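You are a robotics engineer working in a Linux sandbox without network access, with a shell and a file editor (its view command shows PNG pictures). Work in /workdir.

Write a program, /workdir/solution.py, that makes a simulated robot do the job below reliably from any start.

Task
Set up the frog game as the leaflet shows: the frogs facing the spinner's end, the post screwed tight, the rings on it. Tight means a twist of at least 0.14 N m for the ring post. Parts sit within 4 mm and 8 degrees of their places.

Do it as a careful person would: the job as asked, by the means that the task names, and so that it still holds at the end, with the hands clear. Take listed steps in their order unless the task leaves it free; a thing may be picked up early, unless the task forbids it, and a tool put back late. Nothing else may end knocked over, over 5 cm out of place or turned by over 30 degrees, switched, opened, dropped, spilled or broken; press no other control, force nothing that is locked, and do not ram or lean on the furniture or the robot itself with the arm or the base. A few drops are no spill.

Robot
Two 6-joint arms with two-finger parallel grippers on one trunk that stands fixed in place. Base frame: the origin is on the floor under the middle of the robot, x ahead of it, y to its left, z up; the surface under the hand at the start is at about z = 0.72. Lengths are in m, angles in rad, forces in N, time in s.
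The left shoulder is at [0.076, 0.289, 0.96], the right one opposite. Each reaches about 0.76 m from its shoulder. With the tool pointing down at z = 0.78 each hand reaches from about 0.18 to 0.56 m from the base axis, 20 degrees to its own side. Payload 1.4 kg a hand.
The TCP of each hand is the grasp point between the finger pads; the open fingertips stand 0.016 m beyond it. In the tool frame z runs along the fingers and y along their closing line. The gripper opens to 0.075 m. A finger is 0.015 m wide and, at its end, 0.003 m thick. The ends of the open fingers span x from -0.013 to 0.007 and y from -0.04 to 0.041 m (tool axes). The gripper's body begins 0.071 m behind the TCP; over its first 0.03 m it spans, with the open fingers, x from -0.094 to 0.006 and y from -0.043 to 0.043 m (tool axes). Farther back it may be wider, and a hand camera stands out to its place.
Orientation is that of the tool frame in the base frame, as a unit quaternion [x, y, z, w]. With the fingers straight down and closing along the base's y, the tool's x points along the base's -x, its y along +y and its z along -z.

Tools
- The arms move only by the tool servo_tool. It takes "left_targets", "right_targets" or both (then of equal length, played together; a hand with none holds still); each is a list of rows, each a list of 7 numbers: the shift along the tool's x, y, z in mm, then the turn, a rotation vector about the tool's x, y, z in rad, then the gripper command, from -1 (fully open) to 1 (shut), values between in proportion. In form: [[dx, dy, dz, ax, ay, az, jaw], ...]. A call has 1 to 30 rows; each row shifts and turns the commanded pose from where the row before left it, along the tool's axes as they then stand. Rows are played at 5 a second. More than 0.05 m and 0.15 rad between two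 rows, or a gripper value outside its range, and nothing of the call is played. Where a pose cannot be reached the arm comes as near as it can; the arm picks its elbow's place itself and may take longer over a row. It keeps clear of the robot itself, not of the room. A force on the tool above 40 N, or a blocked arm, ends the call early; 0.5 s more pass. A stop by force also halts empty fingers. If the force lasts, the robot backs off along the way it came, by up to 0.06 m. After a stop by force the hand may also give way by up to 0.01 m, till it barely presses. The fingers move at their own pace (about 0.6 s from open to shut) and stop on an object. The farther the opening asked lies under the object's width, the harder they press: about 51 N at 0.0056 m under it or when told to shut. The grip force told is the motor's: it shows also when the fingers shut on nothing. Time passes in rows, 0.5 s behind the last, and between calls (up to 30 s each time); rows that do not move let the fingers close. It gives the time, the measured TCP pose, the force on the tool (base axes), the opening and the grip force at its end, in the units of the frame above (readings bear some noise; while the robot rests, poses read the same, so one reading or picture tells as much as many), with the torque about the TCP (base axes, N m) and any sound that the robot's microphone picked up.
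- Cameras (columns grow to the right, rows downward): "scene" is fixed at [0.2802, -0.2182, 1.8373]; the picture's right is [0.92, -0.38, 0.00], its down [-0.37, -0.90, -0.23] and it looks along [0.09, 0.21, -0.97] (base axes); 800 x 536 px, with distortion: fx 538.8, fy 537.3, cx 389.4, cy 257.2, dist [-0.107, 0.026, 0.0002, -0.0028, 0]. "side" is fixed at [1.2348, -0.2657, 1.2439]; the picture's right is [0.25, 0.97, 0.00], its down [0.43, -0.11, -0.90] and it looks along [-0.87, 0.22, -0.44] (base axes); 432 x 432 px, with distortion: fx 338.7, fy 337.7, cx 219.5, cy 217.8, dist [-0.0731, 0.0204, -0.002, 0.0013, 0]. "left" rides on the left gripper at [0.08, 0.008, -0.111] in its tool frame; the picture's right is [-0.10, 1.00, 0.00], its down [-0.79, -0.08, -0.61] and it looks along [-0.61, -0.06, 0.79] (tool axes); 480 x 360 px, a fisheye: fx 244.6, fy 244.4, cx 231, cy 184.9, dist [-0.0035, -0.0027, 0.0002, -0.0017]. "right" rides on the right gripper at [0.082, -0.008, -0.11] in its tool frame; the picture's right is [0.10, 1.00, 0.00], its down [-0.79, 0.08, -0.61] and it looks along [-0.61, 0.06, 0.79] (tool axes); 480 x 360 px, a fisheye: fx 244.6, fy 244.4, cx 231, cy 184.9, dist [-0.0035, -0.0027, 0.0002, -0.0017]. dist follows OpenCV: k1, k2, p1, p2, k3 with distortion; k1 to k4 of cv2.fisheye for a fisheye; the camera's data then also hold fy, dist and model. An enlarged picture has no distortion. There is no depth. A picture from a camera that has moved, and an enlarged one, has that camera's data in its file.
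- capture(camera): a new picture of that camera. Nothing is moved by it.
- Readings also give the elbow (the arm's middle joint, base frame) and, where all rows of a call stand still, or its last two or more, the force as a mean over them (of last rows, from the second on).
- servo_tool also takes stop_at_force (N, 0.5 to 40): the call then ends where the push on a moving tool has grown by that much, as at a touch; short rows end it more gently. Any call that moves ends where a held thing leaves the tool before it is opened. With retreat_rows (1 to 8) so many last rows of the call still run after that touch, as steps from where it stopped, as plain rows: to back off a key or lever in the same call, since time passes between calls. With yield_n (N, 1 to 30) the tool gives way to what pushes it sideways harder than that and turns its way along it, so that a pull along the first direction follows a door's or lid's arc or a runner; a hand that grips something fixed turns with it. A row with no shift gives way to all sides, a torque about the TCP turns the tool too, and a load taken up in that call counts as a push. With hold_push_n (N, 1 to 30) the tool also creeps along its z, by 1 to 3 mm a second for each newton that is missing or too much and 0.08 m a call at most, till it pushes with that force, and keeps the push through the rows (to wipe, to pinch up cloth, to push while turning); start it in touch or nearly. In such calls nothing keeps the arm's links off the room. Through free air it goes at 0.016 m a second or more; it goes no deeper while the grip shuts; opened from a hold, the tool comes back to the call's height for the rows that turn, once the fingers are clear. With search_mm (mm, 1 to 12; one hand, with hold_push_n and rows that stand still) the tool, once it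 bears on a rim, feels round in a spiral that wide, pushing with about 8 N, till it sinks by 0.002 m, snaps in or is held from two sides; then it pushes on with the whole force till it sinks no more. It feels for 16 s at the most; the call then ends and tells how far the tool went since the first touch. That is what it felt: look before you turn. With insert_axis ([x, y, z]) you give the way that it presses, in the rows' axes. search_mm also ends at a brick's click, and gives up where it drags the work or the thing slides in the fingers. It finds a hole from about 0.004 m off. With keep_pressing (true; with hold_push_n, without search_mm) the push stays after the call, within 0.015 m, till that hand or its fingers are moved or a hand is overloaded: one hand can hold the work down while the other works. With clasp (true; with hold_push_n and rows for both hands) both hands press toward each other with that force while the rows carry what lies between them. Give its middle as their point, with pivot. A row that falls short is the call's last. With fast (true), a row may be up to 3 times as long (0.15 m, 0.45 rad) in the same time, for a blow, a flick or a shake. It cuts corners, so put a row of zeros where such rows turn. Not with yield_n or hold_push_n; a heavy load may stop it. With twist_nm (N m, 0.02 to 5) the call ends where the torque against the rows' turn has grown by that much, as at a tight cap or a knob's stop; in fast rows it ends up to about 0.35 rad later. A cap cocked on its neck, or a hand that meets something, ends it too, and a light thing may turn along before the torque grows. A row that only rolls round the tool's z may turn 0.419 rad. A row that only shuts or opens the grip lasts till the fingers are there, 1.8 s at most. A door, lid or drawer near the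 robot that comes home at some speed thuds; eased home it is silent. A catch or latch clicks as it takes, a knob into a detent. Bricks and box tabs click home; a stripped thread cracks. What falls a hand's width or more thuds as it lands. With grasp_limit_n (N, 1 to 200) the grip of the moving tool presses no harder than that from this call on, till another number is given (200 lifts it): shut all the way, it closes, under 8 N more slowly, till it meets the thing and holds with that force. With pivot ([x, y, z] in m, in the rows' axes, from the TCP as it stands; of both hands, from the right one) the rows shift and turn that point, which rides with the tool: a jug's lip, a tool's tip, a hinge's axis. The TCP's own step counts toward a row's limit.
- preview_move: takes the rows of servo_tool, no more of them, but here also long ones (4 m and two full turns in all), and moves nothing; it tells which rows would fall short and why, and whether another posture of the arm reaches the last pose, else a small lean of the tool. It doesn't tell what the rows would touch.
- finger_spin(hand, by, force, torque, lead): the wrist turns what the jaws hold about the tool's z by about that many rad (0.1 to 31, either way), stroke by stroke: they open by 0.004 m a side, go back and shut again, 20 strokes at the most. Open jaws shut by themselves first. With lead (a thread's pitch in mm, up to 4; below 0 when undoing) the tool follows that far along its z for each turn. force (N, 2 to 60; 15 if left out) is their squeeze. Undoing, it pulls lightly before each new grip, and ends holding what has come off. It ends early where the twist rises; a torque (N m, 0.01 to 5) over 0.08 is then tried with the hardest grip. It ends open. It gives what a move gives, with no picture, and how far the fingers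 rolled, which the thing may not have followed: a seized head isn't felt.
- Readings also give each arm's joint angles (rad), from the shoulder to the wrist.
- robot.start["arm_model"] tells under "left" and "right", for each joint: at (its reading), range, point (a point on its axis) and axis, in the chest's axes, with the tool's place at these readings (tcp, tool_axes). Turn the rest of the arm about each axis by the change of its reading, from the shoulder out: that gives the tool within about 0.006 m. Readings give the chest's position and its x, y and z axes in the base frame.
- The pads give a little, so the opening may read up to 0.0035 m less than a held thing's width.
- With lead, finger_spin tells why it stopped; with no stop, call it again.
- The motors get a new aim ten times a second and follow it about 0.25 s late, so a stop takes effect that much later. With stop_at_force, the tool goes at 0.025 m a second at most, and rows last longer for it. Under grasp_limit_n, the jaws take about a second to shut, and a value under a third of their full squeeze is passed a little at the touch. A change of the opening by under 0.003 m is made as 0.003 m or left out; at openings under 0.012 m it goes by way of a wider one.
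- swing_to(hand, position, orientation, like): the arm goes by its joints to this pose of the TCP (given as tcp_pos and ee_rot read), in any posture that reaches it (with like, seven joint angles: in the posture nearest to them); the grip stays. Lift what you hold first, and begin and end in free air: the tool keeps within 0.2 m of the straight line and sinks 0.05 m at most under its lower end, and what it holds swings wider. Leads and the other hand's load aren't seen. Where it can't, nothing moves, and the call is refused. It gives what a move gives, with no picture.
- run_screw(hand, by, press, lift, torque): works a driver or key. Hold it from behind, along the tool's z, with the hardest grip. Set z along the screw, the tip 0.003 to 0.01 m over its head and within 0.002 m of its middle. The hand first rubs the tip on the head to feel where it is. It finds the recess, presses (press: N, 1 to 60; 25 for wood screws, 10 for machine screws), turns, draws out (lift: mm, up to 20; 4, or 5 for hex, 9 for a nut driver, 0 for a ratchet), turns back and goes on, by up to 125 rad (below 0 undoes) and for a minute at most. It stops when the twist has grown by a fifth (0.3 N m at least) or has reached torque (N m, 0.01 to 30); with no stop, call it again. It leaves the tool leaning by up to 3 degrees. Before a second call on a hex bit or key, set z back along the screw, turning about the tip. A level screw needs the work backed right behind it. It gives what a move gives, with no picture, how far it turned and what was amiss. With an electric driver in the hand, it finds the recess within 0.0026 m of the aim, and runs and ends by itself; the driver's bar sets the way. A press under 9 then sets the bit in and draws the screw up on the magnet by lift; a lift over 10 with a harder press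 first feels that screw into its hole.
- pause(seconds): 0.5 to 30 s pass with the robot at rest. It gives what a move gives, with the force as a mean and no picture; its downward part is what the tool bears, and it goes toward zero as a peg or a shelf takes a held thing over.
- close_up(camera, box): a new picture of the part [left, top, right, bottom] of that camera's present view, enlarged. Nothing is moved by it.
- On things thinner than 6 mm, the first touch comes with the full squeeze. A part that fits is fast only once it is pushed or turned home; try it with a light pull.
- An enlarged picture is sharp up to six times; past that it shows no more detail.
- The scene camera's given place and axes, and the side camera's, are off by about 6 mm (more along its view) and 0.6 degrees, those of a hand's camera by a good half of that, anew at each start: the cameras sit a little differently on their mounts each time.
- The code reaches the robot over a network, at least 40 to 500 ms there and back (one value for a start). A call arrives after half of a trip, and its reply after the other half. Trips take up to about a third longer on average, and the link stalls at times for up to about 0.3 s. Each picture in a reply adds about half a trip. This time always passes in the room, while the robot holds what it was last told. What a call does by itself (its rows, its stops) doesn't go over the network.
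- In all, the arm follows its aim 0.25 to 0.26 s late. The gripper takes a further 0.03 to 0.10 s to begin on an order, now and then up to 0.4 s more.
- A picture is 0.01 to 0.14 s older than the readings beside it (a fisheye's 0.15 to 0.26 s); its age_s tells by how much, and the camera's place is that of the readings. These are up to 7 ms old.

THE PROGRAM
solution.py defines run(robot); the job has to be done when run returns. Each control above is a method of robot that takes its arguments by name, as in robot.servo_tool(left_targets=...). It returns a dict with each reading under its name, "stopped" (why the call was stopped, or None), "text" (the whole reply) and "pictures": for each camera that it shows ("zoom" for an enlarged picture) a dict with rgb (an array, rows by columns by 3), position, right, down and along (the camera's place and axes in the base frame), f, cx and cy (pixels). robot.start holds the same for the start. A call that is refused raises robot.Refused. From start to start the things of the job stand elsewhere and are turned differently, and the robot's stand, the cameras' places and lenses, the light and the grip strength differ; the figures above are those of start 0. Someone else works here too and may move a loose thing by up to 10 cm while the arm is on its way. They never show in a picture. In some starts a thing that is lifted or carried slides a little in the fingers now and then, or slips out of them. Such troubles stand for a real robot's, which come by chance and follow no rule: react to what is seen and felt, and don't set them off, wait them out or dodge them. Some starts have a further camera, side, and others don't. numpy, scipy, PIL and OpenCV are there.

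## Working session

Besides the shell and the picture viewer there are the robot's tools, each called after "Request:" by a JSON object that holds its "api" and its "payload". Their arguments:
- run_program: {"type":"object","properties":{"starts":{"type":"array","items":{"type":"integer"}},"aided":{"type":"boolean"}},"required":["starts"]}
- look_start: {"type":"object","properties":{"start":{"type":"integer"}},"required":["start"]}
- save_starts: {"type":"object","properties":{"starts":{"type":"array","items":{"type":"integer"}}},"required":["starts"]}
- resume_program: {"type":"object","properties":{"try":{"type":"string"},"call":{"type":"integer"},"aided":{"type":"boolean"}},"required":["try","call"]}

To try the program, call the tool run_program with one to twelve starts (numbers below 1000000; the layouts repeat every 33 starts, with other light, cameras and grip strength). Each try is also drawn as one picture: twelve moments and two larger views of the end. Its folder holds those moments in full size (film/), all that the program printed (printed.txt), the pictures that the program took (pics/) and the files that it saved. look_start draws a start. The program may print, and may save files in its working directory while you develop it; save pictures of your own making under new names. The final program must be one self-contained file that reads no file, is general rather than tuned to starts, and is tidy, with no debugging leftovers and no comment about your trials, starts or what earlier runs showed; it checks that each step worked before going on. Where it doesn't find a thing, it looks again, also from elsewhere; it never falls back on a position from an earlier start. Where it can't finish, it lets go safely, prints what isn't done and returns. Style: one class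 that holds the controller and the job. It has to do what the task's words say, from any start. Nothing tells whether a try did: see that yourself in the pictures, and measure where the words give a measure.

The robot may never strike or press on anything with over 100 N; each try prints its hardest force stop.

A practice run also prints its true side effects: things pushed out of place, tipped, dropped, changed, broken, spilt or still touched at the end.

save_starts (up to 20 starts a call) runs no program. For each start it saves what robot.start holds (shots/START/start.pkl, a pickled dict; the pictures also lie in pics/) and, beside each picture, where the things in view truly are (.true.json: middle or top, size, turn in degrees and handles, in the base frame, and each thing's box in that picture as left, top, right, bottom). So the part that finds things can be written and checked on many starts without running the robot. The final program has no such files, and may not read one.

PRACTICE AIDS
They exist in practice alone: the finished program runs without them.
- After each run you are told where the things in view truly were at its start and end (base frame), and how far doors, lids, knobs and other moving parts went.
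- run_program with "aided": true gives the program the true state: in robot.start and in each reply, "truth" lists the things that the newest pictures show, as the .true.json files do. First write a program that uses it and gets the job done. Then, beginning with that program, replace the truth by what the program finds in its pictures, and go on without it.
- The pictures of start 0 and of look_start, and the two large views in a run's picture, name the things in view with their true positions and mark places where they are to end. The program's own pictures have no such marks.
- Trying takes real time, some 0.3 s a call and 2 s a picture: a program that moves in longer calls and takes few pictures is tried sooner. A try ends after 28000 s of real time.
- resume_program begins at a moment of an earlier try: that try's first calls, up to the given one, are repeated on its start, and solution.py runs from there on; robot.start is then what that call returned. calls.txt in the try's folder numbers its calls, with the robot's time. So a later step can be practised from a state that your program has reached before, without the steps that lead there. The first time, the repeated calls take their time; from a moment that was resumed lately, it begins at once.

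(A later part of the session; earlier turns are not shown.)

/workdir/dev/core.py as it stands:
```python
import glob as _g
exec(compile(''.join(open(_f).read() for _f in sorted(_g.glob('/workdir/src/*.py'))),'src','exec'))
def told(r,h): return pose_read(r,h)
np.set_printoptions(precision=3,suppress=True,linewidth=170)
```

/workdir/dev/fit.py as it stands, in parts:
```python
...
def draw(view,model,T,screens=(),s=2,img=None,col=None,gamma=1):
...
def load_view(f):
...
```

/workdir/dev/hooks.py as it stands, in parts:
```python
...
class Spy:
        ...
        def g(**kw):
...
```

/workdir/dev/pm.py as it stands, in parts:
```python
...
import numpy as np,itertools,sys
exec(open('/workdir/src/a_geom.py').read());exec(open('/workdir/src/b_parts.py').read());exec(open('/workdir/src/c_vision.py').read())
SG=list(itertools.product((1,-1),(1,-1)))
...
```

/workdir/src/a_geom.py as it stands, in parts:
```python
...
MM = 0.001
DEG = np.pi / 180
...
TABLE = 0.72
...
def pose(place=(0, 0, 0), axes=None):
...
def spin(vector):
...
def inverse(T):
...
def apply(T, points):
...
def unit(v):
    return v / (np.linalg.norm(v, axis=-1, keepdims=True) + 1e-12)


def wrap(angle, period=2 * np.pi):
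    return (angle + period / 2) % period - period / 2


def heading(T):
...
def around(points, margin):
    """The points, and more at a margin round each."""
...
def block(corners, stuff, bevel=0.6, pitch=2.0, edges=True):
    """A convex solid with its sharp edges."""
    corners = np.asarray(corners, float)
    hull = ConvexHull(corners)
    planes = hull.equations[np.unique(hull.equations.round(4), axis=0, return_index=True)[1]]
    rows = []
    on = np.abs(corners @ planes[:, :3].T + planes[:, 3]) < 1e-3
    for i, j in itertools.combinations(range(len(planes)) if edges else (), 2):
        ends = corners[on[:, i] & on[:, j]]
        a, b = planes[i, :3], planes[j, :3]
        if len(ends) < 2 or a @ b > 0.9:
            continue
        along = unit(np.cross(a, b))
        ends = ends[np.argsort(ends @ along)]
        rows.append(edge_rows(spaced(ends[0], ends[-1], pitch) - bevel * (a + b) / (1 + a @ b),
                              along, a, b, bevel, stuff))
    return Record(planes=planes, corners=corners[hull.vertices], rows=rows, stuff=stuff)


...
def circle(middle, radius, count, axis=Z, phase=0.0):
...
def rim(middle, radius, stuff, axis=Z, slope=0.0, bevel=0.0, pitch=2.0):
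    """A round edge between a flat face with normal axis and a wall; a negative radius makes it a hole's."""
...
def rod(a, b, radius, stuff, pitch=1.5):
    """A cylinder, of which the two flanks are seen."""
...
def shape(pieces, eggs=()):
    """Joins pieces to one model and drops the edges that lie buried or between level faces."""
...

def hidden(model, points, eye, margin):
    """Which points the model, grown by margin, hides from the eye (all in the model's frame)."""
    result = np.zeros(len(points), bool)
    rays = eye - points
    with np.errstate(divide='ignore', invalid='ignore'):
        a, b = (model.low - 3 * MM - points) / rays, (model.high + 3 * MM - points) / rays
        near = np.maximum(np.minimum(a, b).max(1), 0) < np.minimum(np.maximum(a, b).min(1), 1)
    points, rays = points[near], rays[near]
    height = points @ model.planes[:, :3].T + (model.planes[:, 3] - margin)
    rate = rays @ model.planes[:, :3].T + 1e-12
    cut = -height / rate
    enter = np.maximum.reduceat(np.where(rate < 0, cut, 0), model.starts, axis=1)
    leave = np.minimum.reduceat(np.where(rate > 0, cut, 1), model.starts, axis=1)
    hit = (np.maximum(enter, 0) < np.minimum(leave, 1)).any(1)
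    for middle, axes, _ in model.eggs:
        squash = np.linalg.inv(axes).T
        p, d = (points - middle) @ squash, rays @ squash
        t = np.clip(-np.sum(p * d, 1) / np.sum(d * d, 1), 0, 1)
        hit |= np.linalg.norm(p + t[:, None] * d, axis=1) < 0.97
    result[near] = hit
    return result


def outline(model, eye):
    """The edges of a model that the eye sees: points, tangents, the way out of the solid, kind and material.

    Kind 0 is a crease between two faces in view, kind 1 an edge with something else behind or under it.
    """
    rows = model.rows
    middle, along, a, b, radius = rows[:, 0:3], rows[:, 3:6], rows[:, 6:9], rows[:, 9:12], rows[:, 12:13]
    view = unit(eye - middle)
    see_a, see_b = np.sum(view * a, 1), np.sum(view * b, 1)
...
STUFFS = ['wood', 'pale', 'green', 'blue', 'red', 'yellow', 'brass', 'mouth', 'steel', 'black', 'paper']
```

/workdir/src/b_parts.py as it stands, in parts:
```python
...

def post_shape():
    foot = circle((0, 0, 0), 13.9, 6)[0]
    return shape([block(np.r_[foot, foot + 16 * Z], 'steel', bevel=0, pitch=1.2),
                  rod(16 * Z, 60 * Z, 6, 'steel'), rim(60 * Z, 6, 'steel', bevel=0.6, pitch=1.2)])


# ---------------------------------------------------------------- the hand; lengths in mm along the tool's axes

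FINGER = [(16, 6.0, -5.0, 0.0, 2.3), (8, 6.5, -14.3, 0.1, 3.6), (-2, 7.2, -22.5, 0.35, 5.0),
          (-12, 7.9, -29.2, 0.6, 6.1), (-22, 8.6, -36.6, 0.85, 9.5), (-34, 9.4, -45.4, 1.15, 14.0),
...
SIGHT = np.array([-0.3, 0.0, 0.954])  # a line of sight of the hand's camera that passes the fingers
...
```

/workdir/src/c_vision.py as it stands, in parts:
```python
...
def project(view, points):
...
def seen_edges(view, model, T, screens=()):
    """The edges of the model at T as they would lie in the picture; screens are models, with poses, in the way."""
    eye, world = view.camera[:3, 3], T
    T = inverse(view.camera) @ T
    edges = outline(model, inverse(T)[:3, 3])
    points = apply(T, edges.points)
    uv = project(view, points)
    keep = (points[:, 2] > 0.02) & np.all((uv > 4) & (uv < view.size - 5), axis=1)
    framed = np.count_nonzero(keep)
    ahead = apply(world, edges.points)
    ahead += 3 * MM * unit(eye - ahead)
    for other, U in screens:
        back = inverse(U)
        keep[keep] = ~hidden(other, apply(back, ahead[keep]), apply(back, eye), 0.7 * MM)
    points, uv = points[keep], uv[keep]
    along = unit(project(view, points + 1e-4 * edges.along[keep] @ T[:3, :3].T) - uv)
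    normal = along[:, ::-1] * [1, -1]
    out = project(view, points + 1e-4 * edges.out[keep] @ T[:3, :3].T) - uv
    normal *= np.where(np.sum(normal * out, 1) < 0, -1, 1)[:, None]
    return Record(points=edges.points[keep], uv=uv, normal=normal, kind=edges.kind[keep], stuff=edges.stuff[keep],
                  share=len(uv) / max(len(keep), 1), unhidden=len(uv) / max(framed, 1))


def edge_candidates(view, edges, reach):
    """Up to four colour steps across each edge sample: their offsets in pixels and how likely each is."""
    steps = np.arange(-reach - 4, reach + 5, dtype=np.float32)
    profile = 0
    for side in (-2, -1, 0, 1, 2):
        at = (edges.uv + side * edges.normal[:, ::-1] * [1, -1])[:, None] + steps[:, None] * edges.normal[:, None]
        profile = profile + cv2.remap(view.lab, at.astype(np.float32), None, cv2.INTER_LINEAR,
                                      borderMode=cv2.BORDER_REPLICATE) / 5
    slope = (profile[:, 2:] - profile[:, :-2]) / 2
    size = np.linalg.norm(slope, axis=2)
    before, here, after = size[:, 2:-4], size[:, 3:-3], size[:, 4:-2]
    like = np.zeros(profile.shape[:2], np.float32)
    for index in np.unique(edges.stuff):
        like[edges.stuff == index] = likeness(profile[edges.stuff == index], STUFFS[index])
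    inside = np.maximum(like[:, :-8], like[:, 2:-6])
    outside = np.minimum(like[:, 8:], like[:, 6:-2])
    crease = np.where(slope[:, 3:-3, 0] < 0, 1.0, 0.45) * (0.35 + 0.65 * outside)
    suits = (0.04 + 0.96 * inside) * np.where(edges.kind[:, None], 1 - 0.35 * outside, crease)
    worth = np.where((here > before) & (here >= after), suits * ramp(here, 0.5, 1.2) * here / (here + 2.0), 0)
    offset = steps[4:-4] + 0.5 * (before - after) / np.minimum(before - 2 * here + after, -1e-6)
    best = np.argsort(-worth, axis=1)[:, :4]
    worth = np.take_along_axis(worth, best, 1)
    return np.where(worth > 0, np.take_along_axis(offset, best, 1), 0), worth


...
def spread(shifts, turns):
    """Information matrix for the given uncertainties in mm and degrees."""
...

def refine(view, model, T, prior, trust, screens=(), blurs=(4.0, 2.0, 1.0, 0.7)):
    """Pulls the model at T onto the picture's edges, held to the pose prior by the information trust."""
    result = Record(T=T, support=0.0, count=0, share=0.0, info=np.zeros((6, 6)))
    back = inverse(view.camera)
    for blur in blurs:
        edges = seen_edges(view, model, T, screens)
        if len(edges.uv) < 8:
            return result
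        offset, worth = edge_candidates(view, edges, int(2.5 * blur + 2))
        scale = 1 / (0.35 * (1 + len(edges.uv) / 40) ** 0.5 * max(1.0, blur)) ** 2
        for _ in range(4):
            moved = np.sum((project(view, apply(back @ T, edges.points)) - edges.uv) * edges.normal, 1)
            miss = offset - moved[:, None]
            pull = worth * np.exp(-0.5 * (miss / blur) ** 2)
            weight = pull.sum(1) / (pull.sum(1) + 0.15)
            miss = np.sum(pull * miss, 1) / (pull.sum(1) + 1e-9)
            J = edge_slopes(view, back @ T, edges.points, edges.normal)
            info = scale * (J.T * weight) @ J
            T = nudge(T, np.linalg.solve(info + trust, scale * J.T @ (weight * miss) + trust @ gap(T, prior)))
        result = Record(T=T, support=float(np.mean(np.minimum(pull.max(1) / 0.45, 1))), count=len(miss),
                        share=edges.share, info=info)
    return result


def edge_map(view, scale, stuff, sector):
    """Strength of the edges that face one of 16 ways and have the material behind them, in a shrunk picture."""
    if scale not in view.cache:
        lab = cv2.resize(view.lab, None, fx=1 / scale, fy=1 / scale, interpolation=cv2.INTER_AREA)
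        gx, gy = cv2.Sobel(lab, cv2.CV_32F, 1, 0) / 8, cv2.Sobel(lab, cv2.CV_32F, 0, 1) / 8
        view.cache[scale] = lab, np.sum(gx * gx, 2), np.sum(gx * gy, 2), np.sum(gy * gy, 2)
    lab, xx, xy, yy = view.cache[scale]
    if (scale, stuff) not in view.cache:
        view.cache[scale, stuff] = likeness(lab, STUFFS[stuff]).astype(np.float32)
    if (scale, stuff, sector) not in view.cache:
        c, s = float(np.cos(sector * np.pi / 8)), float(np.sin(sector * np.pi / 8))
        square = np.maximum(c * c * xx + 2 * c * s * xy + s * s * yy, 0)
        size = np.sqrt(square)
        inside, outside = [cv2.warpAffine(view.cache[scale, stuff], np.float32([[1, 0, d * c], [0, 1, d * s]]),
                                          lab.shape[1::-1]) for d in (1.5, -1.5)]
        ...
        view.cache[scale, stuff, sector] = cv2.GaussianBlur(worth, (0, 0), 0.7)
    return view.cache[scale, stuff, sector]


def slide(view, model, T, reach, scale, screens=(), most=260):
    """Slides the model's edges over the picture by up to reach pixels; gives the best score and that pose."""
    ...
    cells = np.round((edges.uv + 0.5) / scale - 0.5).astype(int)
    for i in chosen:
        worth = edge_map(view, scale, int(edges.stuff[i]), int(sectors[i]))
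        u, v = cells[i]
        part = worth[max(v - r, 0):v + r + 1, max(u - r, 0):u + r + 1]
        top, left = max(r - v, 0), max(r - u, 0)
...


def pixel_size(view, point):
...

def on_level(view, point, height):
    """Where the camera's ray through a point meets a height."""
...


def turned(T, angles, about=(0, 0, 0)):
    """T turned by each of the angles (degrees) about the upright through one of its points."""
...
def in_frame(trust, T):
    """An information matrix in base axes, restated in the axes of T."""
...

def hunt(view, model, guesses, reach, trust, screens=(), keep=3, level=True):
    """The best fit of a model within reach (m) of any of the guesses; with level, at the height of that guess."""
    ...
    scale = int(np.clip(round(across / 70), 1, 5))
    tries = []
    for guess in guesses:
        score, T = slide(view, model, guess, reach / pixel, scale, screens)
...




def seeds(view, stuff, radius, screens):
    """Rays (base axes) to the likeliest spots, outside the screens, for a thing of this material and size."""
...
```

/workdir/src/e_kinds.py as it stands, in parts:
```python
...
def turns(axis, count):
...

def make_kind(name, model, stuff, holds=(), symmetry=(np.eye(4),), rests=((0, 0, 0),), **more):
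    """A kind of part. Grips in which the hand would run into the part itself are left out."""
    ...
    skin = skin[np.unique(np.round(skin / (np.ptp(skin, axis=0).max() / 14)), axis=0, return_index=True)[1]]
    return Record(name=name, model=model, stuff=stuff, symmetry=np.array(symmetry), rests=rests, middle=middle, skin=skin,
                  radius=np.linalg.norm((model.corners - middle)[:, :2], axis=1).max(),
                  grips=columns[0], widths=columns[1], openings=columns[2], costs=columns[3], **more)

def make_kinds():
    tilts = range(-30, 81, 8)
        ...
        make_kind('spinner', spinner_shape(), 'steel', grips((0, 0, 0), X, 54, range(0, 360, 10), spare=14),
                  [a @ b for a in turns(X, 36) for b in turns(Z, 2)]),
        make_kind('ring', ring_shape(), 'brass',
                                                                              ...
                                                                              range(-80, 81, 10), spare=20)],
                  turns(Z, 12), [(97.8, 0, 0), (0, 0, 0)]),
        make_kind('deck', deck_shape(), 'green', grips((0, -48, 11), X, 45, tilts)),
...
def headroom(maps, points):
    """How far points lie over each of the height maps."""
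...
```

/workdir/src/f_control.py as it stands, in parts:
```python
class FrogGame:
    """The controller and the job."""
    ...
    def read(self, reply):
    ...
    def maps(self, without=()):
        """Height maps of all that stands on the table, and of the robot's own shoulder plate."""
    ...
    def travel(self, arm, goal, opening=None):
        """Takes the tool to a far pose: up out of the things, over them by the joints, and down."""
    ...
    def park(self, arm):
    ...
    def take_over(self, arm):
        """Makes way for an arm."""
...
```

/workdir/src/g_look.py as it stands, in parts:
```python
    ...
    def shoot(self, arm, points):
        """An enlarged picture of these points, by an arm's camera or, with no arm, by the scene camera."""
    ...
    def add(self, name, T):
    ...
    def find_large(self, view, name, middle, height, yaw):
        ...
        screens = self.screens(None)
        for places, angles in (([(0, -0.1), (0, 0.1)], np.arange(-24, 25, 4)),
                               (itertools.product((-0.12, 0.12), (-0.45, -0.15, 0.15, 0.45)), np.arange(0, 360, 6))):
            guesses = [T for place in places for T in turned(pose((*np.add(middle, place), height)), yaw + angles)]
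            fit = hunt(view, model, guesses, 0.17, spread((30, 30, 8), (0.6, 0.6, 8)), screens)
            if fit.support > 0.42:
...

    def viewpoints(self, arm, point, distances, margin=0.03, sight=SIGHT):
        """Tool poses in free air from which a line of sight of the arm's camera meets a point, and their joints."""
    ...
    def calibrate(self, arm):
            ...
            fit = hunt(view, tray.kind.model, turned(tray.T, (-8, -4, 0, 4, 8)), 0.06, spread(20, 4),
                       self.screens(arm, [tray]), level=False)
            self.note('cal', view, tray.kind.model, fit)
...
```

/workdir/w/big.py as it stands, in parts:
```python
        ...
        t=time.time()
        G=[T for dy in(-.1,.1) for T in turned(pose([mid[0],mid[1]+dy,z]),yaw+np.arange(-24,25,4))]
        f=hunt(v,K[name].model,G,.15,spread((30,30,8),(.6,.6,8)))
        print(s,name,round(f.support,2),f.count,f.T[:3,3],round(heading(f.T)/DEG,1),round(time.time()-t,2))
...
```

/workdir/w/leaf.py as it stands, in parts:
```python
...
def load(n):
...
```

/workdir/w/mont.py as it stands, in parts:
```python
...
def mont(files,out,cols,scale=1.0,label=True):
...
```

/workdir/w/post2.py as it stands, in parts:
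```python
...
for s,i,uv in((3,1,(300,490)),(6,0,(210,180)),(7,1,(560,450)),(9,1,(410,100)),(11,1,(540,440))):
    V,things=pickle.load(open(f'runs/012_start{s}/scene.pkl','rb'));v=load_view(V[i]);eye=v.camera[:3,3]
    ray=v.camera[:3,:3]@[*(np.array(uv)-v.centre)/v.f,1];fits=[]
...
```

View /workdir/w/o.png

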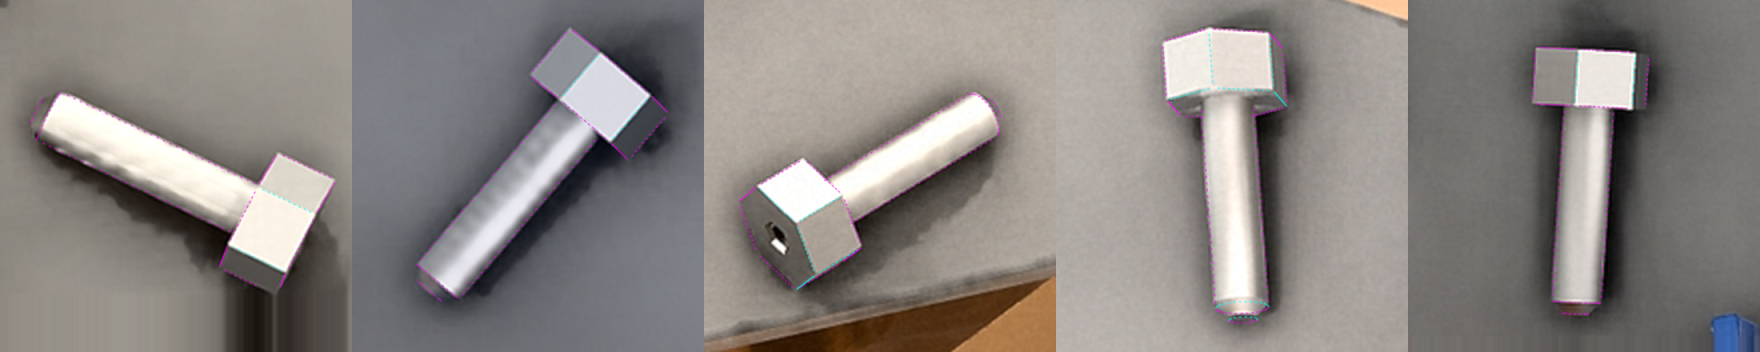

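```bash
cd /workdir; python3 - <<'E'
p='/workdir/src/b_parts.py'
s=open(p).read()
a=s.index('def post_shape');b=s.index('# ---------------------------------------------------------------- the hand')
s=s[:a]+'''def post_shape():
    foot = circle((0, 0, 0), 13.8, 6)[0]
    tip = np.r_[circle(60 * Z, 5.85, 12)[0], circle(63 * Z, 3, 12)[0]]
    return shape([block(np.r_[foot, foot + 13.5 * Z], 'steel', bevel=0, pitch=1.2), block(tip, 'steel', edges=False),
                  rod(13.5 * Z, 60 * Z, 5.85, 'steel'), rim(60 * Z, 5.85, 'steel', pitch=1.5),
                  rim(63 * Z, 3, 'steel', slope=1)])


'''+s[b:]
open(p,'w').write(s)
p='/workdir/src/e_kinds.py'
s=open(p).read()
s=s.replace("(97.8, 0, 0)","(97.5, 0, 0)")
open(p,'w').write(s)
p='/workdir/src/a_geom.py'
s=open(p).read()
s=s.replace('''def hidden(model, points, eye, margin):
    """Which points the model, grown by margin, hides from the eye (all in the model's frame)."""
    result = np.zeros(len(points), bool)
    rays = eye - points
    with np.errstate(divide='ignore', invalid='ignore'):
        a, b = (model.low - 3 * MM - points) / rays, (model.high + 3 * MM - points) / rays
        near = np.maximum(np.minimum(a, b).max(1), 0) < np.minimum(np.maximum(a, b).min(1), 1)
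    points, rays = points[near], rays[near]
''','''def passes(model, points, eye, margin):
    """Which lines of sight from the eye to the points pass within margin of the model's bounds."""
    rays = eye - points + 1e-9
    a, b = (model.low - margin - points) / rays, (model.high + margin - points) / rays
    return np.maximum(np.minimum(a, b).max(-1), 0) < np.minimum(np.maximum(a, b).min(-1), 1)


def hidden(model, points, eye, margin):
    """Which points the model, grown by margin, hides from the eye (all in the model's frame)."""
    result = passes(model, points, eye, 3 * MM)
    if not result.any():
        return result
    points = points[result]
    rays = eye - points
''')
s=s.replace('''    for middle, axes, _ in model.eggs:
        squash = np.linalg.inv(axes).T
        p, d = (points - middle) @ squash, rays @ squash
        t = np.clip(-np.sum(p * d, 1) / np.sum(d * d, 1), 0, 1)
        hit |= np.linalg.norm(p + t[:, None] * d, axis=1) < 0.97
    result[near] = hit
''','''    if model.eggs:
        squash = np.linalg.inv([axes.T for _, axes, _ in model.eggs])
        p, d = (points - np.array([middle for middle, _, _ in model.eggs])[:, None]) @ squash, rays @ squash
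        pp, pd, dd = [np.einsum('ijk,ijk->ij', *pair) for pair in ((p, p), (p, d), (d, d))]
        t = np.clip(-pd / dd, 0, 1)
        hit |= (pp + t * (2 * pd + t * dd) < 0.94).any(0)
    result[result] = hit
''')
s=s.replace("def wrap(","def cross(a, b):\n    return a[..., [1, 2, 0]] * b[..., [2, 0, 1]] - a[..., [2, 0, 1]] * b[..., [1, 2, 0]]\n\n\ndef wrap(")
a=s.index('def outline');s=s[:a]+s[a:].replace('np.cross','cross')
s=s.replace("v / (np.linalg.norm(v, axis=-1, keepdims=True) + 1e-12)","v / np.sqrt(np.einsum('...i,...i', v, v) + 1e-24)[..., None]")
open(p,'w').write(s)
p='/workdir/src/c_vision.py'
s=open(p).read()
s=s.replace('''    tries = []
    for guess in guesses:''','''    size = reach + np.linalg.norm(model.high - model.low) / 2
    places = np.array([apply(guess, middle) for guess in guesses])
    screens = [(other, U) for other, U in screens
               if passes(other, apply(inverse(U), places), apply(inverse(U), view.camera[:3, 3]), size).any()]
    tries = []
    for guess in guesses:''')
s=s.replace("def slide(view, model, T, reach, scale, screens=(), most=260):","def slide(view, model, T, reach, scale, screens=(), most=200):")
open(p,'w').write(s)
p='/workdir/src/g_look.py'
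s=open(p).read()
s=s.replace('''    def viewpoints(''','''    def spot(self, view, screens, wanted):
        """Adds the things that a picture shows loose on the table, of the wanted kinds, and strikes them off."""
        for stuff in {self.kinds[name].stuff for name in wanted}:
            radius = min(self.kinds[name].radius for name in wanted if self.kinds[name].stuff == stuff)
            for ray in seeds(view, stuff, max(radius, 0.018), screens)[:4 + len(wanted) // 2]:
                best, enough = None, 0.68
                for name in dict.fromkeys(wanted):
                    kind = self.kinds[name]
                    if kind.stuff == stuff and (best is None or best[1].support < enough):
                        fit = self.fit_on_table(view, kind, ray, screens)
                        if fit.share > 0.45 and fit.support > kind.known + 0.3 * (1 - fit.share) and (
                                best is None or fit.support > best[1].support):
                            best = name, fit
                if best:
                    wanted.remove(best[0])
                    thing = self.add(best[0], best[1].T)
                    thing.T = resting(thing.kind, thing.T, view=view)
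                    screens = screens + [(thing.kind.model, thing.T)]
                    self.note('spot ' + best[0], view, thing.kind.model, best[1], at=thing.T[:3, 3] / MM)

    def fit_on_table(self, view, kind, ray, screens):
        """The best fit of a kind, in any of its rests and turned any way, about where a ray meets the table."""
        fits = []
        for rest in kind.rests:
            middle = apply(rest, kind.middle)
            place = on_level(view, view.camera[:3, 3] + ray, TABLE + middle[2])
            uv = project(view, apply(inverse(view.camera), place))
            if np.min(np.r_[uv, view.size - uv]) * pixel_size(view, place) < 0.02:
                return NO_FIT
            period = next((a for a in (15, 60, 90, 180) if kind.same(rest, spin(Z * a * DEG) @ rest)), 360)
            guesses = turned(pose(place - middle) @ rest, np.arange(0, period, 15), kind.middle)
            fits.append(hunt(view, kind.model, guesses, 0.018, spread((10, 10, 4), (1.5, 1.5, 10)), screens))
        return max(fits, key=lambda fit: fit.support)

    def search(self, wanted, focus):
        """Looks for loose things of these kinds, from the focus outward: by the scene camera, then by the hands'."""
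        wanted = list(wanted)
        for arm in self.arms:
            self.park(arm)
        spots = np.array(list(itertools.product(np.arange(0.2, 0.77, 0.02), np.arange(-0.56, 0.6, 0.02), [TABLE + 0.01])))
        spots = spots[headroom(self.maps(), spots)[2] > 0]
        far = np.linalg.norm(spots[:, :2] - focus, axis=1)
        left, behind = np.ones(len(spots), bool), ~self.in_sight(spots, self.scene[:3, 3])
        while wanted and left.any():
            near = left & (np.linalg.norm(spots - spots[left][np.argmin(far[left])], axis=1) < 0.2)
            middle = spots[near].mean(0)
            view = self.shoot(None, around(middle, 0.17))
            self.spot(view, self.screens(None), wanted)
            left &= ~framed(view, spots, 0.035) & (np.linalg.norm(spots - middle, axis=1) > 0.1)
            if np.count_nonzero(left & (far < 0.36)) < 12 or not wanted:
                break
        for left in (behind & (far < 0.45), np.ones(len(spots), bool)):
            for _ in range(6):
                if wanted and left.any():
                    crowd = (np.linalg.norm(spots[left, None] - spots[left], axis=2) < 0.07).sum(1)
                    middle = spots[left][np.argmax(crowd * (1 - far[left]))]
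                    left = left & (np.linalg.norm(spots - middle, axis=1) > 0.05)
                    arm = self.go_and_see(around(middle, 0.04), 0.28)
                    if arm:
                        view = self.shoot(arm, around(middle, 0.15))
                        self.spot(view, self.screens(arm), wanted)
                        left &= ~(framed(view, spots, 0.035) & self.in_sight(spots, view.camera[:3, 3]))
        return wanted

    def in_sight(self, points, eye, without=()):
        seen = np.ones(len(points), bool)
        for model, T in self.screens(None, without):
            seen &= ~hidden(model, apply(inverse(T), points), apply(inverse(T), eye), 2 * MM)
        return seen

    def go_and_see(self, points, distance, arms=None, without=(), avoid=()):
        """Takes a hand's camera to where it sees most of these points; gives that arm, if there is one."""
        options = []
        for arm in arms or self.arms:
            tools, joints = self.viewpoints(arm, points.mean(0), (distance, 1.25 * distance))
            costs = 0.3 * np.abs(joints - arm.q).max(1) + 3 * (1 + (tools[:, :3, :3] @ SIGHT)[:, 2])
            for k in np.argsort(costs)[:60:2]:
                eye = (tools[k] @ arm.mount)[:3, 3]
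                unseen = 1 - self.in_sight(points, eye, without).mean()
                again = sum(np.linalg.norm(eye - old) < 0.08 for old in avoid)
                options.append((costs[k] + 6 * unseen + 3 * again, len(options), arm, tools[k]))
        if options:
            _, _, arm, tool = min(options)
            self.take_over(arm)
            self.travel(arm, tool)
            return arm

    def viewpoints(''')
open(p,'w').write(s)
p='/workdir/src/c_vision.py'
s=open(p).read()
s=s.replace("    result = Record(T=T, support=0.0, count=0, share=0.0, info=np.zeros((6, 6)))\n","    result = Record(**{**vars(NO_FIT), 'T': T})\n")
s=s.replace("def refine(","NO_FIT = Record(T=None, support=0.0, count=0, share=0.0, info=np.zeros((6, 6)))\n\n\ndef refine(")
s=s.replace("def on_level(",'''def framed(view, points, margin):
    """Which points lie in the picture, at least margin (m) from its border."""
    points = apply(inverse(view.camera), points)
    uv = project(view, points)
    return np.minimum(uv, view.size - uv).min(-1) * np.maximum(points[..., 2], 0) / view.f > margin


def on_level(''')
s=s.replace("framed = np.count_nonzero(keep)\n    ahead","ahead").replace(", unhidden=len(uv) / max(framed, 1))",")")
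open(p,'w').write(s)
p='/workdir/src/g_look.py'
s=open(p).read()
s=s.replace('''            uv = project(view, apply(inverse(view.camera), place))
            if np.min(np.r_[uv, view.size - uv]) * pixel_size(view, place) < 0.02:
''','''            if not framed(view, place, 0.02):
''')
s=s.replace("kind.same(rest, spin(Z * a * DEG) @ rest)","alike(kind, rest, spin(Z * a * DEG) @ rest)")
open(p,'w').write(s)
p='/workdir/src/e_kinds.py'
s=open(p).read()
s=s.replace("rests=((0, 0, 0),), **more):","rests=((0, 0, 0),), known=0.6, **more):")
s=s.replace("skin=skin,","skin=skin,\n                  known=known,")
s=s.replace("for b in turns(Z, 2)]),","for b in turns(Z, 2)], known=0.5),")
s=s.replace('''def make_kinds():''','''def alike(kind, A, B):
    """Whether a part is turned the same way at two poses, but for its symmetry."""
    return np.einsum('kij,ij->k', (A @ kind.symmetry)[:, :3, :3], B[:3, :3]).max() > 2.99


def resting(kind, T, floor=TABLE, view=None):
    """The pose near T in which a part rests on a level floor; with a view, on the same line of sight."""
    ups = np.array([rest[2, :3] for rest in kind.rests])
    downs = (T @ kind.symmetry)[:, 2, :3]
    k, r = np.unravel_index(np.argmax(downs @ ups.T), (len(downs), len(ups)))
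    level = spin(Z * heading(T @ kind.symmetry[k] @ inverse(kind.rests[r]))) @ kind.rests[r] @ inverse(kind.symmetry[k])
    middle = apply(level, kind.middle)
    place = np.r_[apply(T, kind.middle)[:2], floor + middle[2]]
    return pose((on_level(view, apply(T, kind.middle), place[2]) if view else place) - middle) @ level


def make_kinds():''')
s=s.replace("[a @ b for a in turns(X, 36) for b in turns(Z, 2)]","[a @ b for a in turns(X, 4) for b in turns(Z, 2)]")
s=s.replace("turns(Z, 12), [(97.5","turns(Z, 6), [(97.5")
open(p,'w').write(s)
E
cat > w/small.py <<'E'
import sys,time;sys.path[:0]=['dev','w']
from fit import *
class R:pass
r=R();r.start=pickle.load(open('shots/0/start.pkl','rb'));g=FrogGame(r)
def go(s):
    V,things=pickle.load(open(f'runs/{"012" if s else "011"}_start{s}/scene.pkl','rb'))
    g.things=[];[g.add(n,T) for n,T in things];t0=time.time();out=[]
    g.note=lambda tag,v,m,f,at:out.append(f'{tag[5:10]} {f.support:.2f}'+(f'({f.share:.1f})' if f.share<.95 else ''))
    wanted=['ring']*4+['small frog']*2+['large frog','post','spinner']
    for d in V:g.spot(load_view(d),g.screens(None),wanted)
    print(s,round(time.time()-t0,1),' '.join(out),wanted)
for s in map(int,sys.argv[1:]):go(s)
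E
python3 w/small.py 0 1 2 3 4 5 6 7 8 9 10 11; python3 -m cProfile -s tottime w/small.py 0 | head -18
```

```text
0 7.0 small 0.76 ring 0.88 small 0.76 spinn 0.68 large 0.81 ring 0.82 ['ring', 'ring', 'post']
1 7.5 small 0.77 large 0.85 small 0.85 ring 0.85 ring 0.84 ring 0.85 spinn 0.67 post 0.73 ['ring']
2 3.1 spinn 0.54 ring 0.92 ring 0.91 ring 0.89 ring 0.91 small 0.81 ['small frog', 'large frog', 'post']
3 8.8 small 0.79 small 0.77 ring 0.86 ring 0.82 ring 0.95(0.9) spinn 0.70 large 0.84 ['ring', 'post']
4 8.4 large 0.78 ring 0.73 ring 0.71 ring 0.81 small 0.77 ring 0.80 spinn 0.66 small 0.80 ['post']
5 6.7 ring 0.87 ring 0.88 large 0.86 small 0.75 small 0.72 ring 0.89 spinn 0.69(0.8) ['ring', 'post']
6 4.9 large 0.82 small 0.87 post 0.62 ring 0.90 ring 0.88 ring 0.87(0.8) spinn 0.67 small 0.85 ['ring']
7 9.1 large 0.85 ring 0.71 small 0.76 small 0.80 ring 0.77 ring 0.83 ring 0.83 spinn 0.61 ['post']
8 10.2 small 0.77 ring 0.76 ring 0.76 large 0.85 small 0.76 spinn 0.61 ring 0.84 post 0.61 ['ring']
9 12.7 small 0.79 ring 0.80 spinn 0.65 small 0.76 ring 0.86 ring 0.88 large 0.78 ['ring', 'post']
10 8.7 small 0.76 ring 0.82 spinn 0.64 large 0.76 small 0.91 ring 0.82 ring 0.82 ['ring', 'post']
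11 5.0 large 0.64 ring 0.74 post 0.86 small 0.76 small 0.82 ring 0.85 ring 0.83 ring 0.80 spinn 0.71 []
0 13.1 small 0.76 ring 0.88 spinn 0.68 small 0.76 large 0.81 ring 0.82 ['ring', 'ring', 'post']
         2691614 function calls (2676964 primitive calls) in 16.500 seconds

   Ordered by: internal time

   ncalls  tottime  percall  cumtime  percall filename:lineno(function)
      527    1.466    0.003    5.760    0.011 src:581(slide)
   100633    1.137    0.000    2.156    0.000 src:561(edge_map)
      553    1.028    0.002    1.898    0.003 src:497(edge_candidates)
    62407    1.004    0.000    1.004    0.000 {method 'reduce' of 'numpy.ufunc' objects}
     1080    0.691    0.001    2.259    0.002 src:221(outline)
      476    0.494    0.001    0.494    0.001 {warpAffine}
      112    0.399    0.004    6.528    0.058 src:537(refine)
     2765    0.394    0.000    0.394    0.000 {remap}
     5311    0.380    0.000    0.380    0.000 {method 'reduceat' of 'numpy.ufunc' objects}
     4481    0.363    0.000    0.363    0.000 {Rodrigues}
     2018    0.353    0.000    0.839    0.000 src:198(hidden)
       16    0.351    0.022    0.506    0.032 src:157(shape)
```

```bash
cd /workdir; cat > w/post.py <<'E'
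import sys,time;sys.path[:0]=['dev','w']
from fit import *
class R:pass
r=R();r.start=pickle.load(open('shots/0/start.pkl','rb'));g=FrogGame(r);k=g.kinds['post'];ims=[]
for s,i,uv in((3,1,(300,490)),(6,0,(210,180)),(7,1,(560,450)),(9,1,(410,100)),(11,1,(540,440))):
    V,things=pickle.load(open(f'runs/012_start{s}/scene.pkl','rb'));v=load_view(V[i]);eye=v.camera[:3,3]
    g.things=[];[g.add(n,T) for n,T in things]
    rays=seeds(v,'steel',.018,g.screens(None));U=project(v,rays@v.camera[:3,:3]);j=np.argmin(np.linalg.norm(U-uv,axis=1))
    f=g.fit_on_table(v,k,rays[j],[]);print(s,len(rays),j,U[j],f.support,f.share)
    im=draw(v,k.model,f.T,s=1) if f.T is not None else v.rgb[...,::-1].copy()
    for n,u in enumerate(U):cv2.putText(im,str(n),tuple(u.astype(int)),0,.6,(0,0,255),2)
    ims.append(im)
mont(ims,'w/o.png',3,0.65)
E
python3 w/post.py
```

```text
3 8 1 [317.5 505.5] 0.0 0.0
6 7 0 [185.5 217.5] 0.6206029668110499 1.0
7 12 0 [589.5 437.5] 0.5017581852788674 1.0
9 9 0 [417.5  97.5] 0.4058560608839691 1.0
11 12 0 [541.5 453.5] 0.8482380301755787 1.0
```

View /workdir/w/o.png

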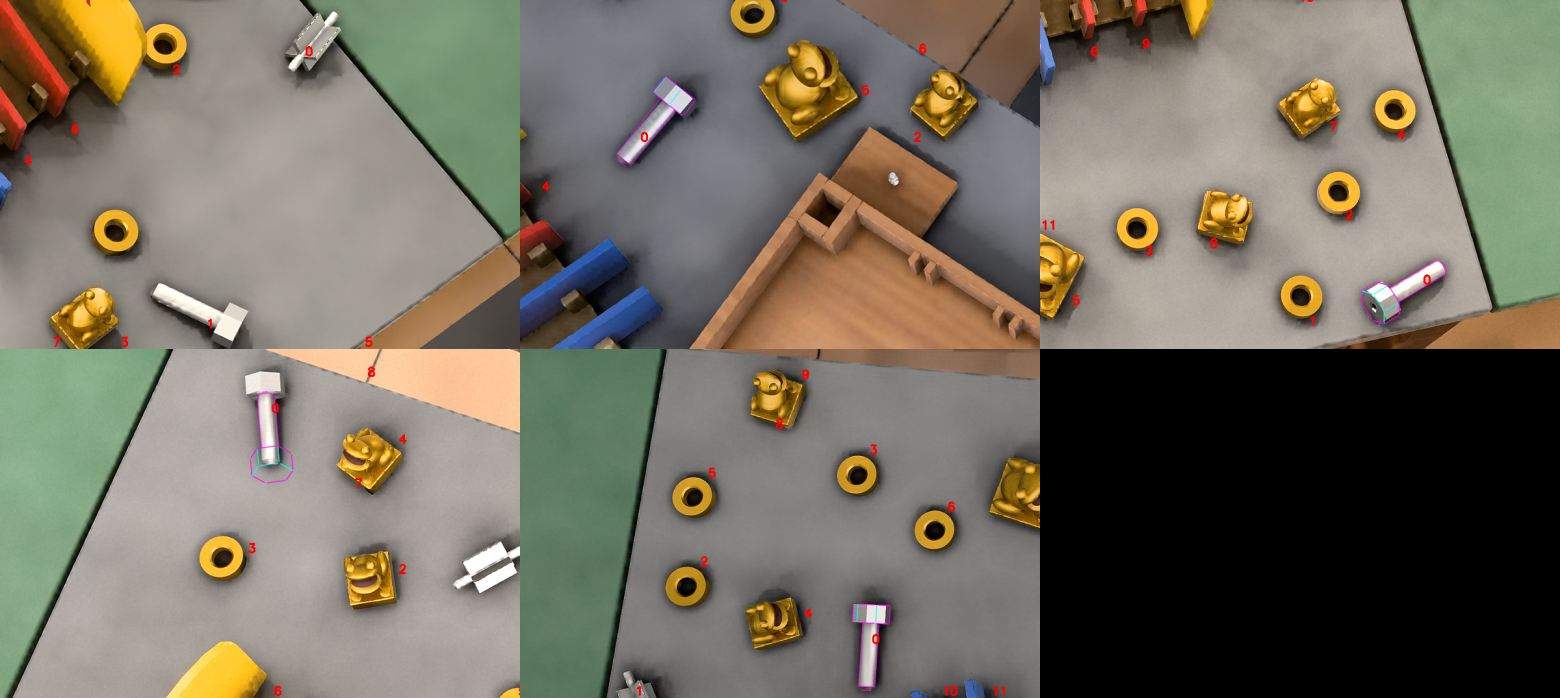

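```bash
cd /workdir; python3 - <<'E'
p='/workdir/src/c_vision.py'
s=open(p).read()
a=s.index('def hunt');b=s.index('def seeds')
s=s[:a]+'''def hunt(view, model, guesses, reach, trust, screens=(), step=0.0, level=True):
    """The best fit of a model within reach (m) of any of the guesses, which lie step degrees apart.

    With level, the model keeps the height of its guess till the last refinement.
    """
    middle, size = (model.low + model.high) / 2, np.linalg.norm(model.high - model.low)
    places = np.array([apply(guess, middle) for guess in guesses])
    pixel = pixel_size(view, places[0])
    screens = [(other, U) for other, U in screens if passes(
        other, apply(inverse(U), places), apply(inverse(U), view.camera[:3, 3]), reach + size / 2).any()]
    coarse = int(np.clip(round(min(size / pixel, 1.2 * view.size[1]) / 42), 2, 6))
    fine = (coarse + 1) // 2

    def slid(guess, pixels, scale):
        score, T = slide(view, model, guess, pixels, scale, screens)
        at = apply(T, middle)
        return score, pose(on_level(view, at, apply(guess, middle)[2]) - at) @ T if level else T

    tries = sorted((slid(guess, reach / pixel, coarse) for guess in guesses), key=lambda t: -t[0])
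    tries = [max((slid(U, 2 * coarse, fine) for U in turned(T, {-step / 3, 0, step / 3}, middle)), key=lambda t: t[0])
             for score, T in tries[:4] if score >= 0.7 * tries[0][0]]
    fits = [refine(view, model, T, T, in_frame(trust, T), screens, [b for b in (6, 4, 2.5, 1.4) if b <= 2 * fine] + [0.8])
            for score, T in tries if score >= 0.75 * max(t[0] for t in tries)]
    return max(fits, key=lambda fit: fit.support * fit.count / (fit.count + 20))


'''+s[b:]
s=s.replace("    crease = np.where(slope[:, 3:-3, 0] < 0, 1.0, 0.45) * (0.35 + 0.65 * outside)\n","    shiny = edges.stuff[:, None] == STUFFS.index('steel')\n    crease = np.where(shiny | (slope[:, 3:-3, 0] < 0), 1.0, 0.45) * (0.35 + 0.65 * outside)\n")
s=s.replace('''    for i in chosen:
        worth = edge_map(view, scale, int(edges.stuff[i]), int(sectors[i]))
        u, v = cells[i]
''','''    for stuff, sector, u, v in np.c_[edges.stuff, sectors, cells][chosen].tolist():
        worth = edge_map(view, scale, stuff, sector)
''')
s=s.replace('''    if scale not in view.cache:
        lab''','''    if (scale, stuff, sector) in view.cache:
        return view.cache[scale, stuff, sector]
    if scale not in view.cache:
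        lab''')
a=s.index("    if (scale, stuff, sector) not in view.cache:");b=s.index("    return view.cache[scale, stuff, sector]\n\n\ndef slide")
s=s[:a]+''.join(l[4:]+'\n' for l in s[a:b].splitlines()[1:])+s[b:]
open(p,'w').write(s)
p='/workdir/src/g_look.py'
s=open(p).read()
s=s.replace('''            guesses = turned(pose(place - middle) @ rest, np.arange(0, period, 15), kind.middle)
            fits.append(hunt(view, kind.model, guesses, 0.018, spread((10, 10, 4), (1.5, 1.5, 10)), screens))''','''            step = period / np.ceil(period * DEG * kind.radius / 0.007)
            guesses = turned(pose(place - middle) @ rest, np.arange(0, period, step), kind.middle)
            fits.append(hunt(view, kind.model, guesses, 0.02, spread((10, 10, 4), (1.5, 1.5, 10)), screens, step))''')
s=s.replace("0.17, spread((30, 30, 8), (0.6, 0.6, 8)), screens)","0.17, spread((30, 30, 8), (0.6, 0.6, 8)), screens, 5)")
s=s.replace("np.arange(-24, 25, 4)","np.arange(-25, 26, 5)").replace("np.arange(0, 360, 6)","np.arange(0, 360, 5)")
s=s.replace("self.screens(arm, [tray]), level=False)","self.screens(arm, [tray]), 4, level=False)")
s=s.replace("seeds(view, stuff, max(radius, 0.018), screens)[:4 + len(wanted) // 2]","seeds(view, stuff, max(radius, 0.018), screens)[:2 + count]")
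s=s.replace('''        for stuff in {self.kinds[name].stuff for name in wanted}:
            radius = min(self.kinds[name].radius for name in wanted if self.kinds[name].stuff == stuff)
''','''        for stuff in sorted({self.kinds[name].stuff for name in wanted}):
            radii = [self.kinds[name].radius for name in wanted if self.kinds[name].stuff == stuff]
''').replace("max(radius, 0.018), screens)[:2 + count]","max(min(radii), 0.018), screens)[:2 + len(radii)]")
open(p,'w').write(s)
E
python3 w/post.py;python3 w/small.py 0 1 2 3 4 5 6 7 8 9 10 11; sed -i 's/(.6,.6,8)))/(.6,.6,8)),(),5)/; s/-24,25,4/-25,26,5/' w/big.py; python3 w/big.py
```

```text
3 8 1 [317.5 505.5] 0.0 0.0
6 7 0 [185.5 217.5] 0.621889578100411 1.0
7 12 0 [589.5 437.5] 0.5120683261496308 1.0
9 9 0 [417.5  97.5] 0.4566152374224567 1.0
11 12 0 [541.5 453.5] 0.8520355041369603 1.0
0 5.2 small 0.76 ring 0.88 small 0.76 spinn 0.69 post 0.65 large 0.82 ring 0.84 ['ring', 'ring']
1 6.5 small 0.77 large 0.85 small 0.85 ring 0.85 ring 0.84 ring 0.86 spinn 0.73 post 0.76 ['ring']
2 2.9 spinn 0.57 ring 0.92 ring 0.92 ring 0.89 ring 0.89 small 0.81 ['small frog', 'large frog', 'post']
3 5.7 small 0.79 small 0.77 ring 0.82 ring 0.82 post 0.83(0.7) ring 0.95(0.9) spinn 0.75 large 0.84 ['ring']
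4 7.0 large 0.76 ring 0.76 ring 0.72 ring 0.80 small 0.77 ring 0.80 spinn 0.69 small 0.80 ['post']
5 4.4 ring 0.86 ring 0.88 large 0.86 small 0.74 small 0.73 ring 0.89 spinn 0.71(0.8) ['ring', 'post']
6 4.5 large 0.82 small 0.87 post 0.62 ring 0.90 ring 0.89 ring 0.88(0.8) spinn 0.70 small 0.85 ['ring']
7 5.8 large 0.85 ring 0.71 small 0.76 small 0.80 ring 0.77 ring 0.83 ring 0.84 spinn 0.65 ['post']
8 5.0 small 0.77 ring 0.76 ring 0.76 large 0.85 small 0.76 spinn 0.61 ring 0.85 post 0.60 ['ring']
9 5.2 small 0.79 ring 0.80 spinn 0.62 small 0.76 ring 0.87 ring 0.89 large 0.78 ['ring', 'post']
10 4.6 small 0.76 ring 0.82 spinn 0.67 large 0.76 small 0.91 ring 0.82 ring 0.82 ['ring', 'post']
11 2.9 large 0.65 ring 0.75 post 0.61 small 0.76 small 0.82 ring 0.85 ring 0.82 ring 0.81 spinn 0.75 []
0 tray 0.9 909 [ 0.457 -0.004  0.722] -90.2 0.55
0 deck 0.52 1595 [0.476 0.29  0.749] -95.9 0.95
0 full rack 0.73 1271 [ 0.539 -0.249  0.723] -13.1 0.77
0 full leg rack 0.69 1321 [0.297 0.246 0.715] -82.2 0.77
5 tray 0.84 1001 [0.514 0.158 0.722] -90.3 0.56
5 deck 0.67 1494 [0.569 0.446 0.757] -92.9 0.59
5 full rack 0.71 1566 [ 0.586 -0.074  0.718] 5.1 0.86
5 full leg rack 0.83 607 [0.391 0.431 0.72 ] -83.3 0.34
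```

```bash
cd /workdir; python3 - <<'E'
p='/workdir/src/c_vision.py'
s=open(p).read()
s=s.replace('''    back = inverse(view.camera)
    for blur in blurs:
''','''    back = inverse(view.camera)
    least = 0.4 * MM / pixel_size(view, apply(T, (model.low + model.high) / 2))
    for blur in np.unique(np.maximum(blurs, min(least, 2.0)))[::-1]:
''')
open(p,'w').write(s)
p='/workdir/src/b_parts.py'
s=open(p).read()
s=s.replace("13.8, 6)[0]","13.7, 6)[0]").replace("13.5 * Z","13.4 * Z").replace("5.85","5.7")
open(p,'w').write(s)
E
cat >> w/post.py <<'E'
ims=[]
for s,i,uv in((7,1,(560,450)),(9,1,(410,100)),(6,0,(210,180))):
    V,things=pickle.load(open(f'runs/012_start{s}/scene.pkl','rb'));v=load_view(V[i])
    rays=seeds(v,'steel',.018,[]);U=project(v,rays@v.camera[:3,:3]);j=np.argmin(np.linalg.norm(U-uv,axis=1))
    f=g.fit_on_table(v,k,rays[j],[]);im=draw(v,k.model,f.T,s=3);c=project(v,apply(inverse(v.camera)@f.T,k.middle))*3;ims.append(cv2.getRectSubPix(im,(520,520),tuple(c.astype(float))))
    print(f.support,f.T[2,2:])
mont(ims,'w/o.png',3,1)
E
python3 w/post.py
```

```text
3 8 1 [317.5 505.5] 0.0 0.0
6 7 0 [185.5 217.5] 0.6780476416132858 1.0
7 12 0 [589.5 437.5] 0.586244312914593 1.0
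9 9 0 [417.5  97.5] 0.4918849532738808 1.0
11 12 0 [541.5 453.5] 0.754252624757641 1.0
0.586244312914593 [-0.153  0.734]
0.4918849532738808 [-0.138  0.729]
0.6780476416132858 [-0.159  0.727]
```

View /workdir/w/o.png

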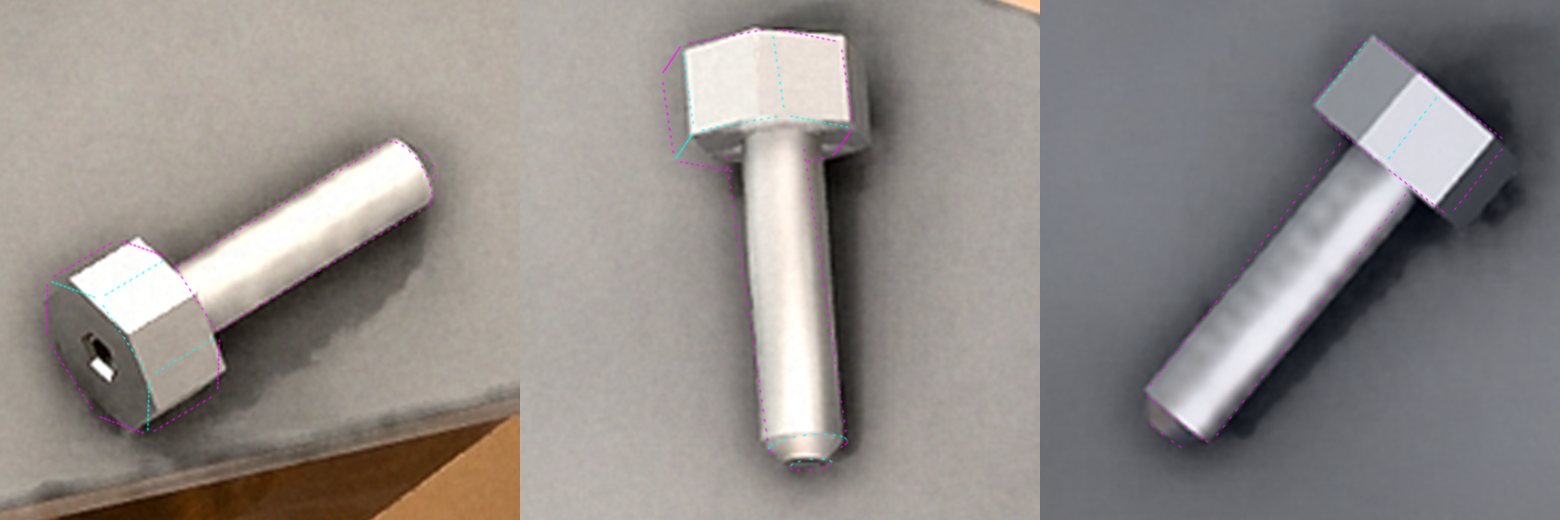

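```bash
cd /workdir; python3 - <<'E'
p='/workdir/src/e_kinds.py'
s=open(p).read()
s=s.replace("[(97.5, 0, 0), (0, 0, 0)]","[(0, 97.5, 0), (0, 0, 0)], known=0.55")
open(p,'w').write(s)
E
python3 w/post.py; python3 w/small.py 0 1 2 3 4 5 6 7 8 9 10 11 | grep -o 'post [0-9.]*' | tr '\n' ' '
```

```text
3 8 1 [317.5 505.5] 0.0 0.0
6 7 0 [185.5 217.5] 0.9331802118462043 1.0
7 12 0 [589.5 437.5] 0.8370959388224051 1.0
9 9 0 [417.5  97.5] 0.8488519241828983 1.0
11 12 0 [541.5 453.5] 0.9854698869605759 1.0
0.8370959388224051 [-0.152  0.735]
0.8488519241828983 [-0.135  0.724]
0.9331802118462043 [-0.137  0.724]
post 0.86 post 0.90 post 0.82 post 0.95 post 0.83 post 0.87 post 0.93 post 0.84 post 0.86 post 0.85 post 0.78 post 0.99 
```

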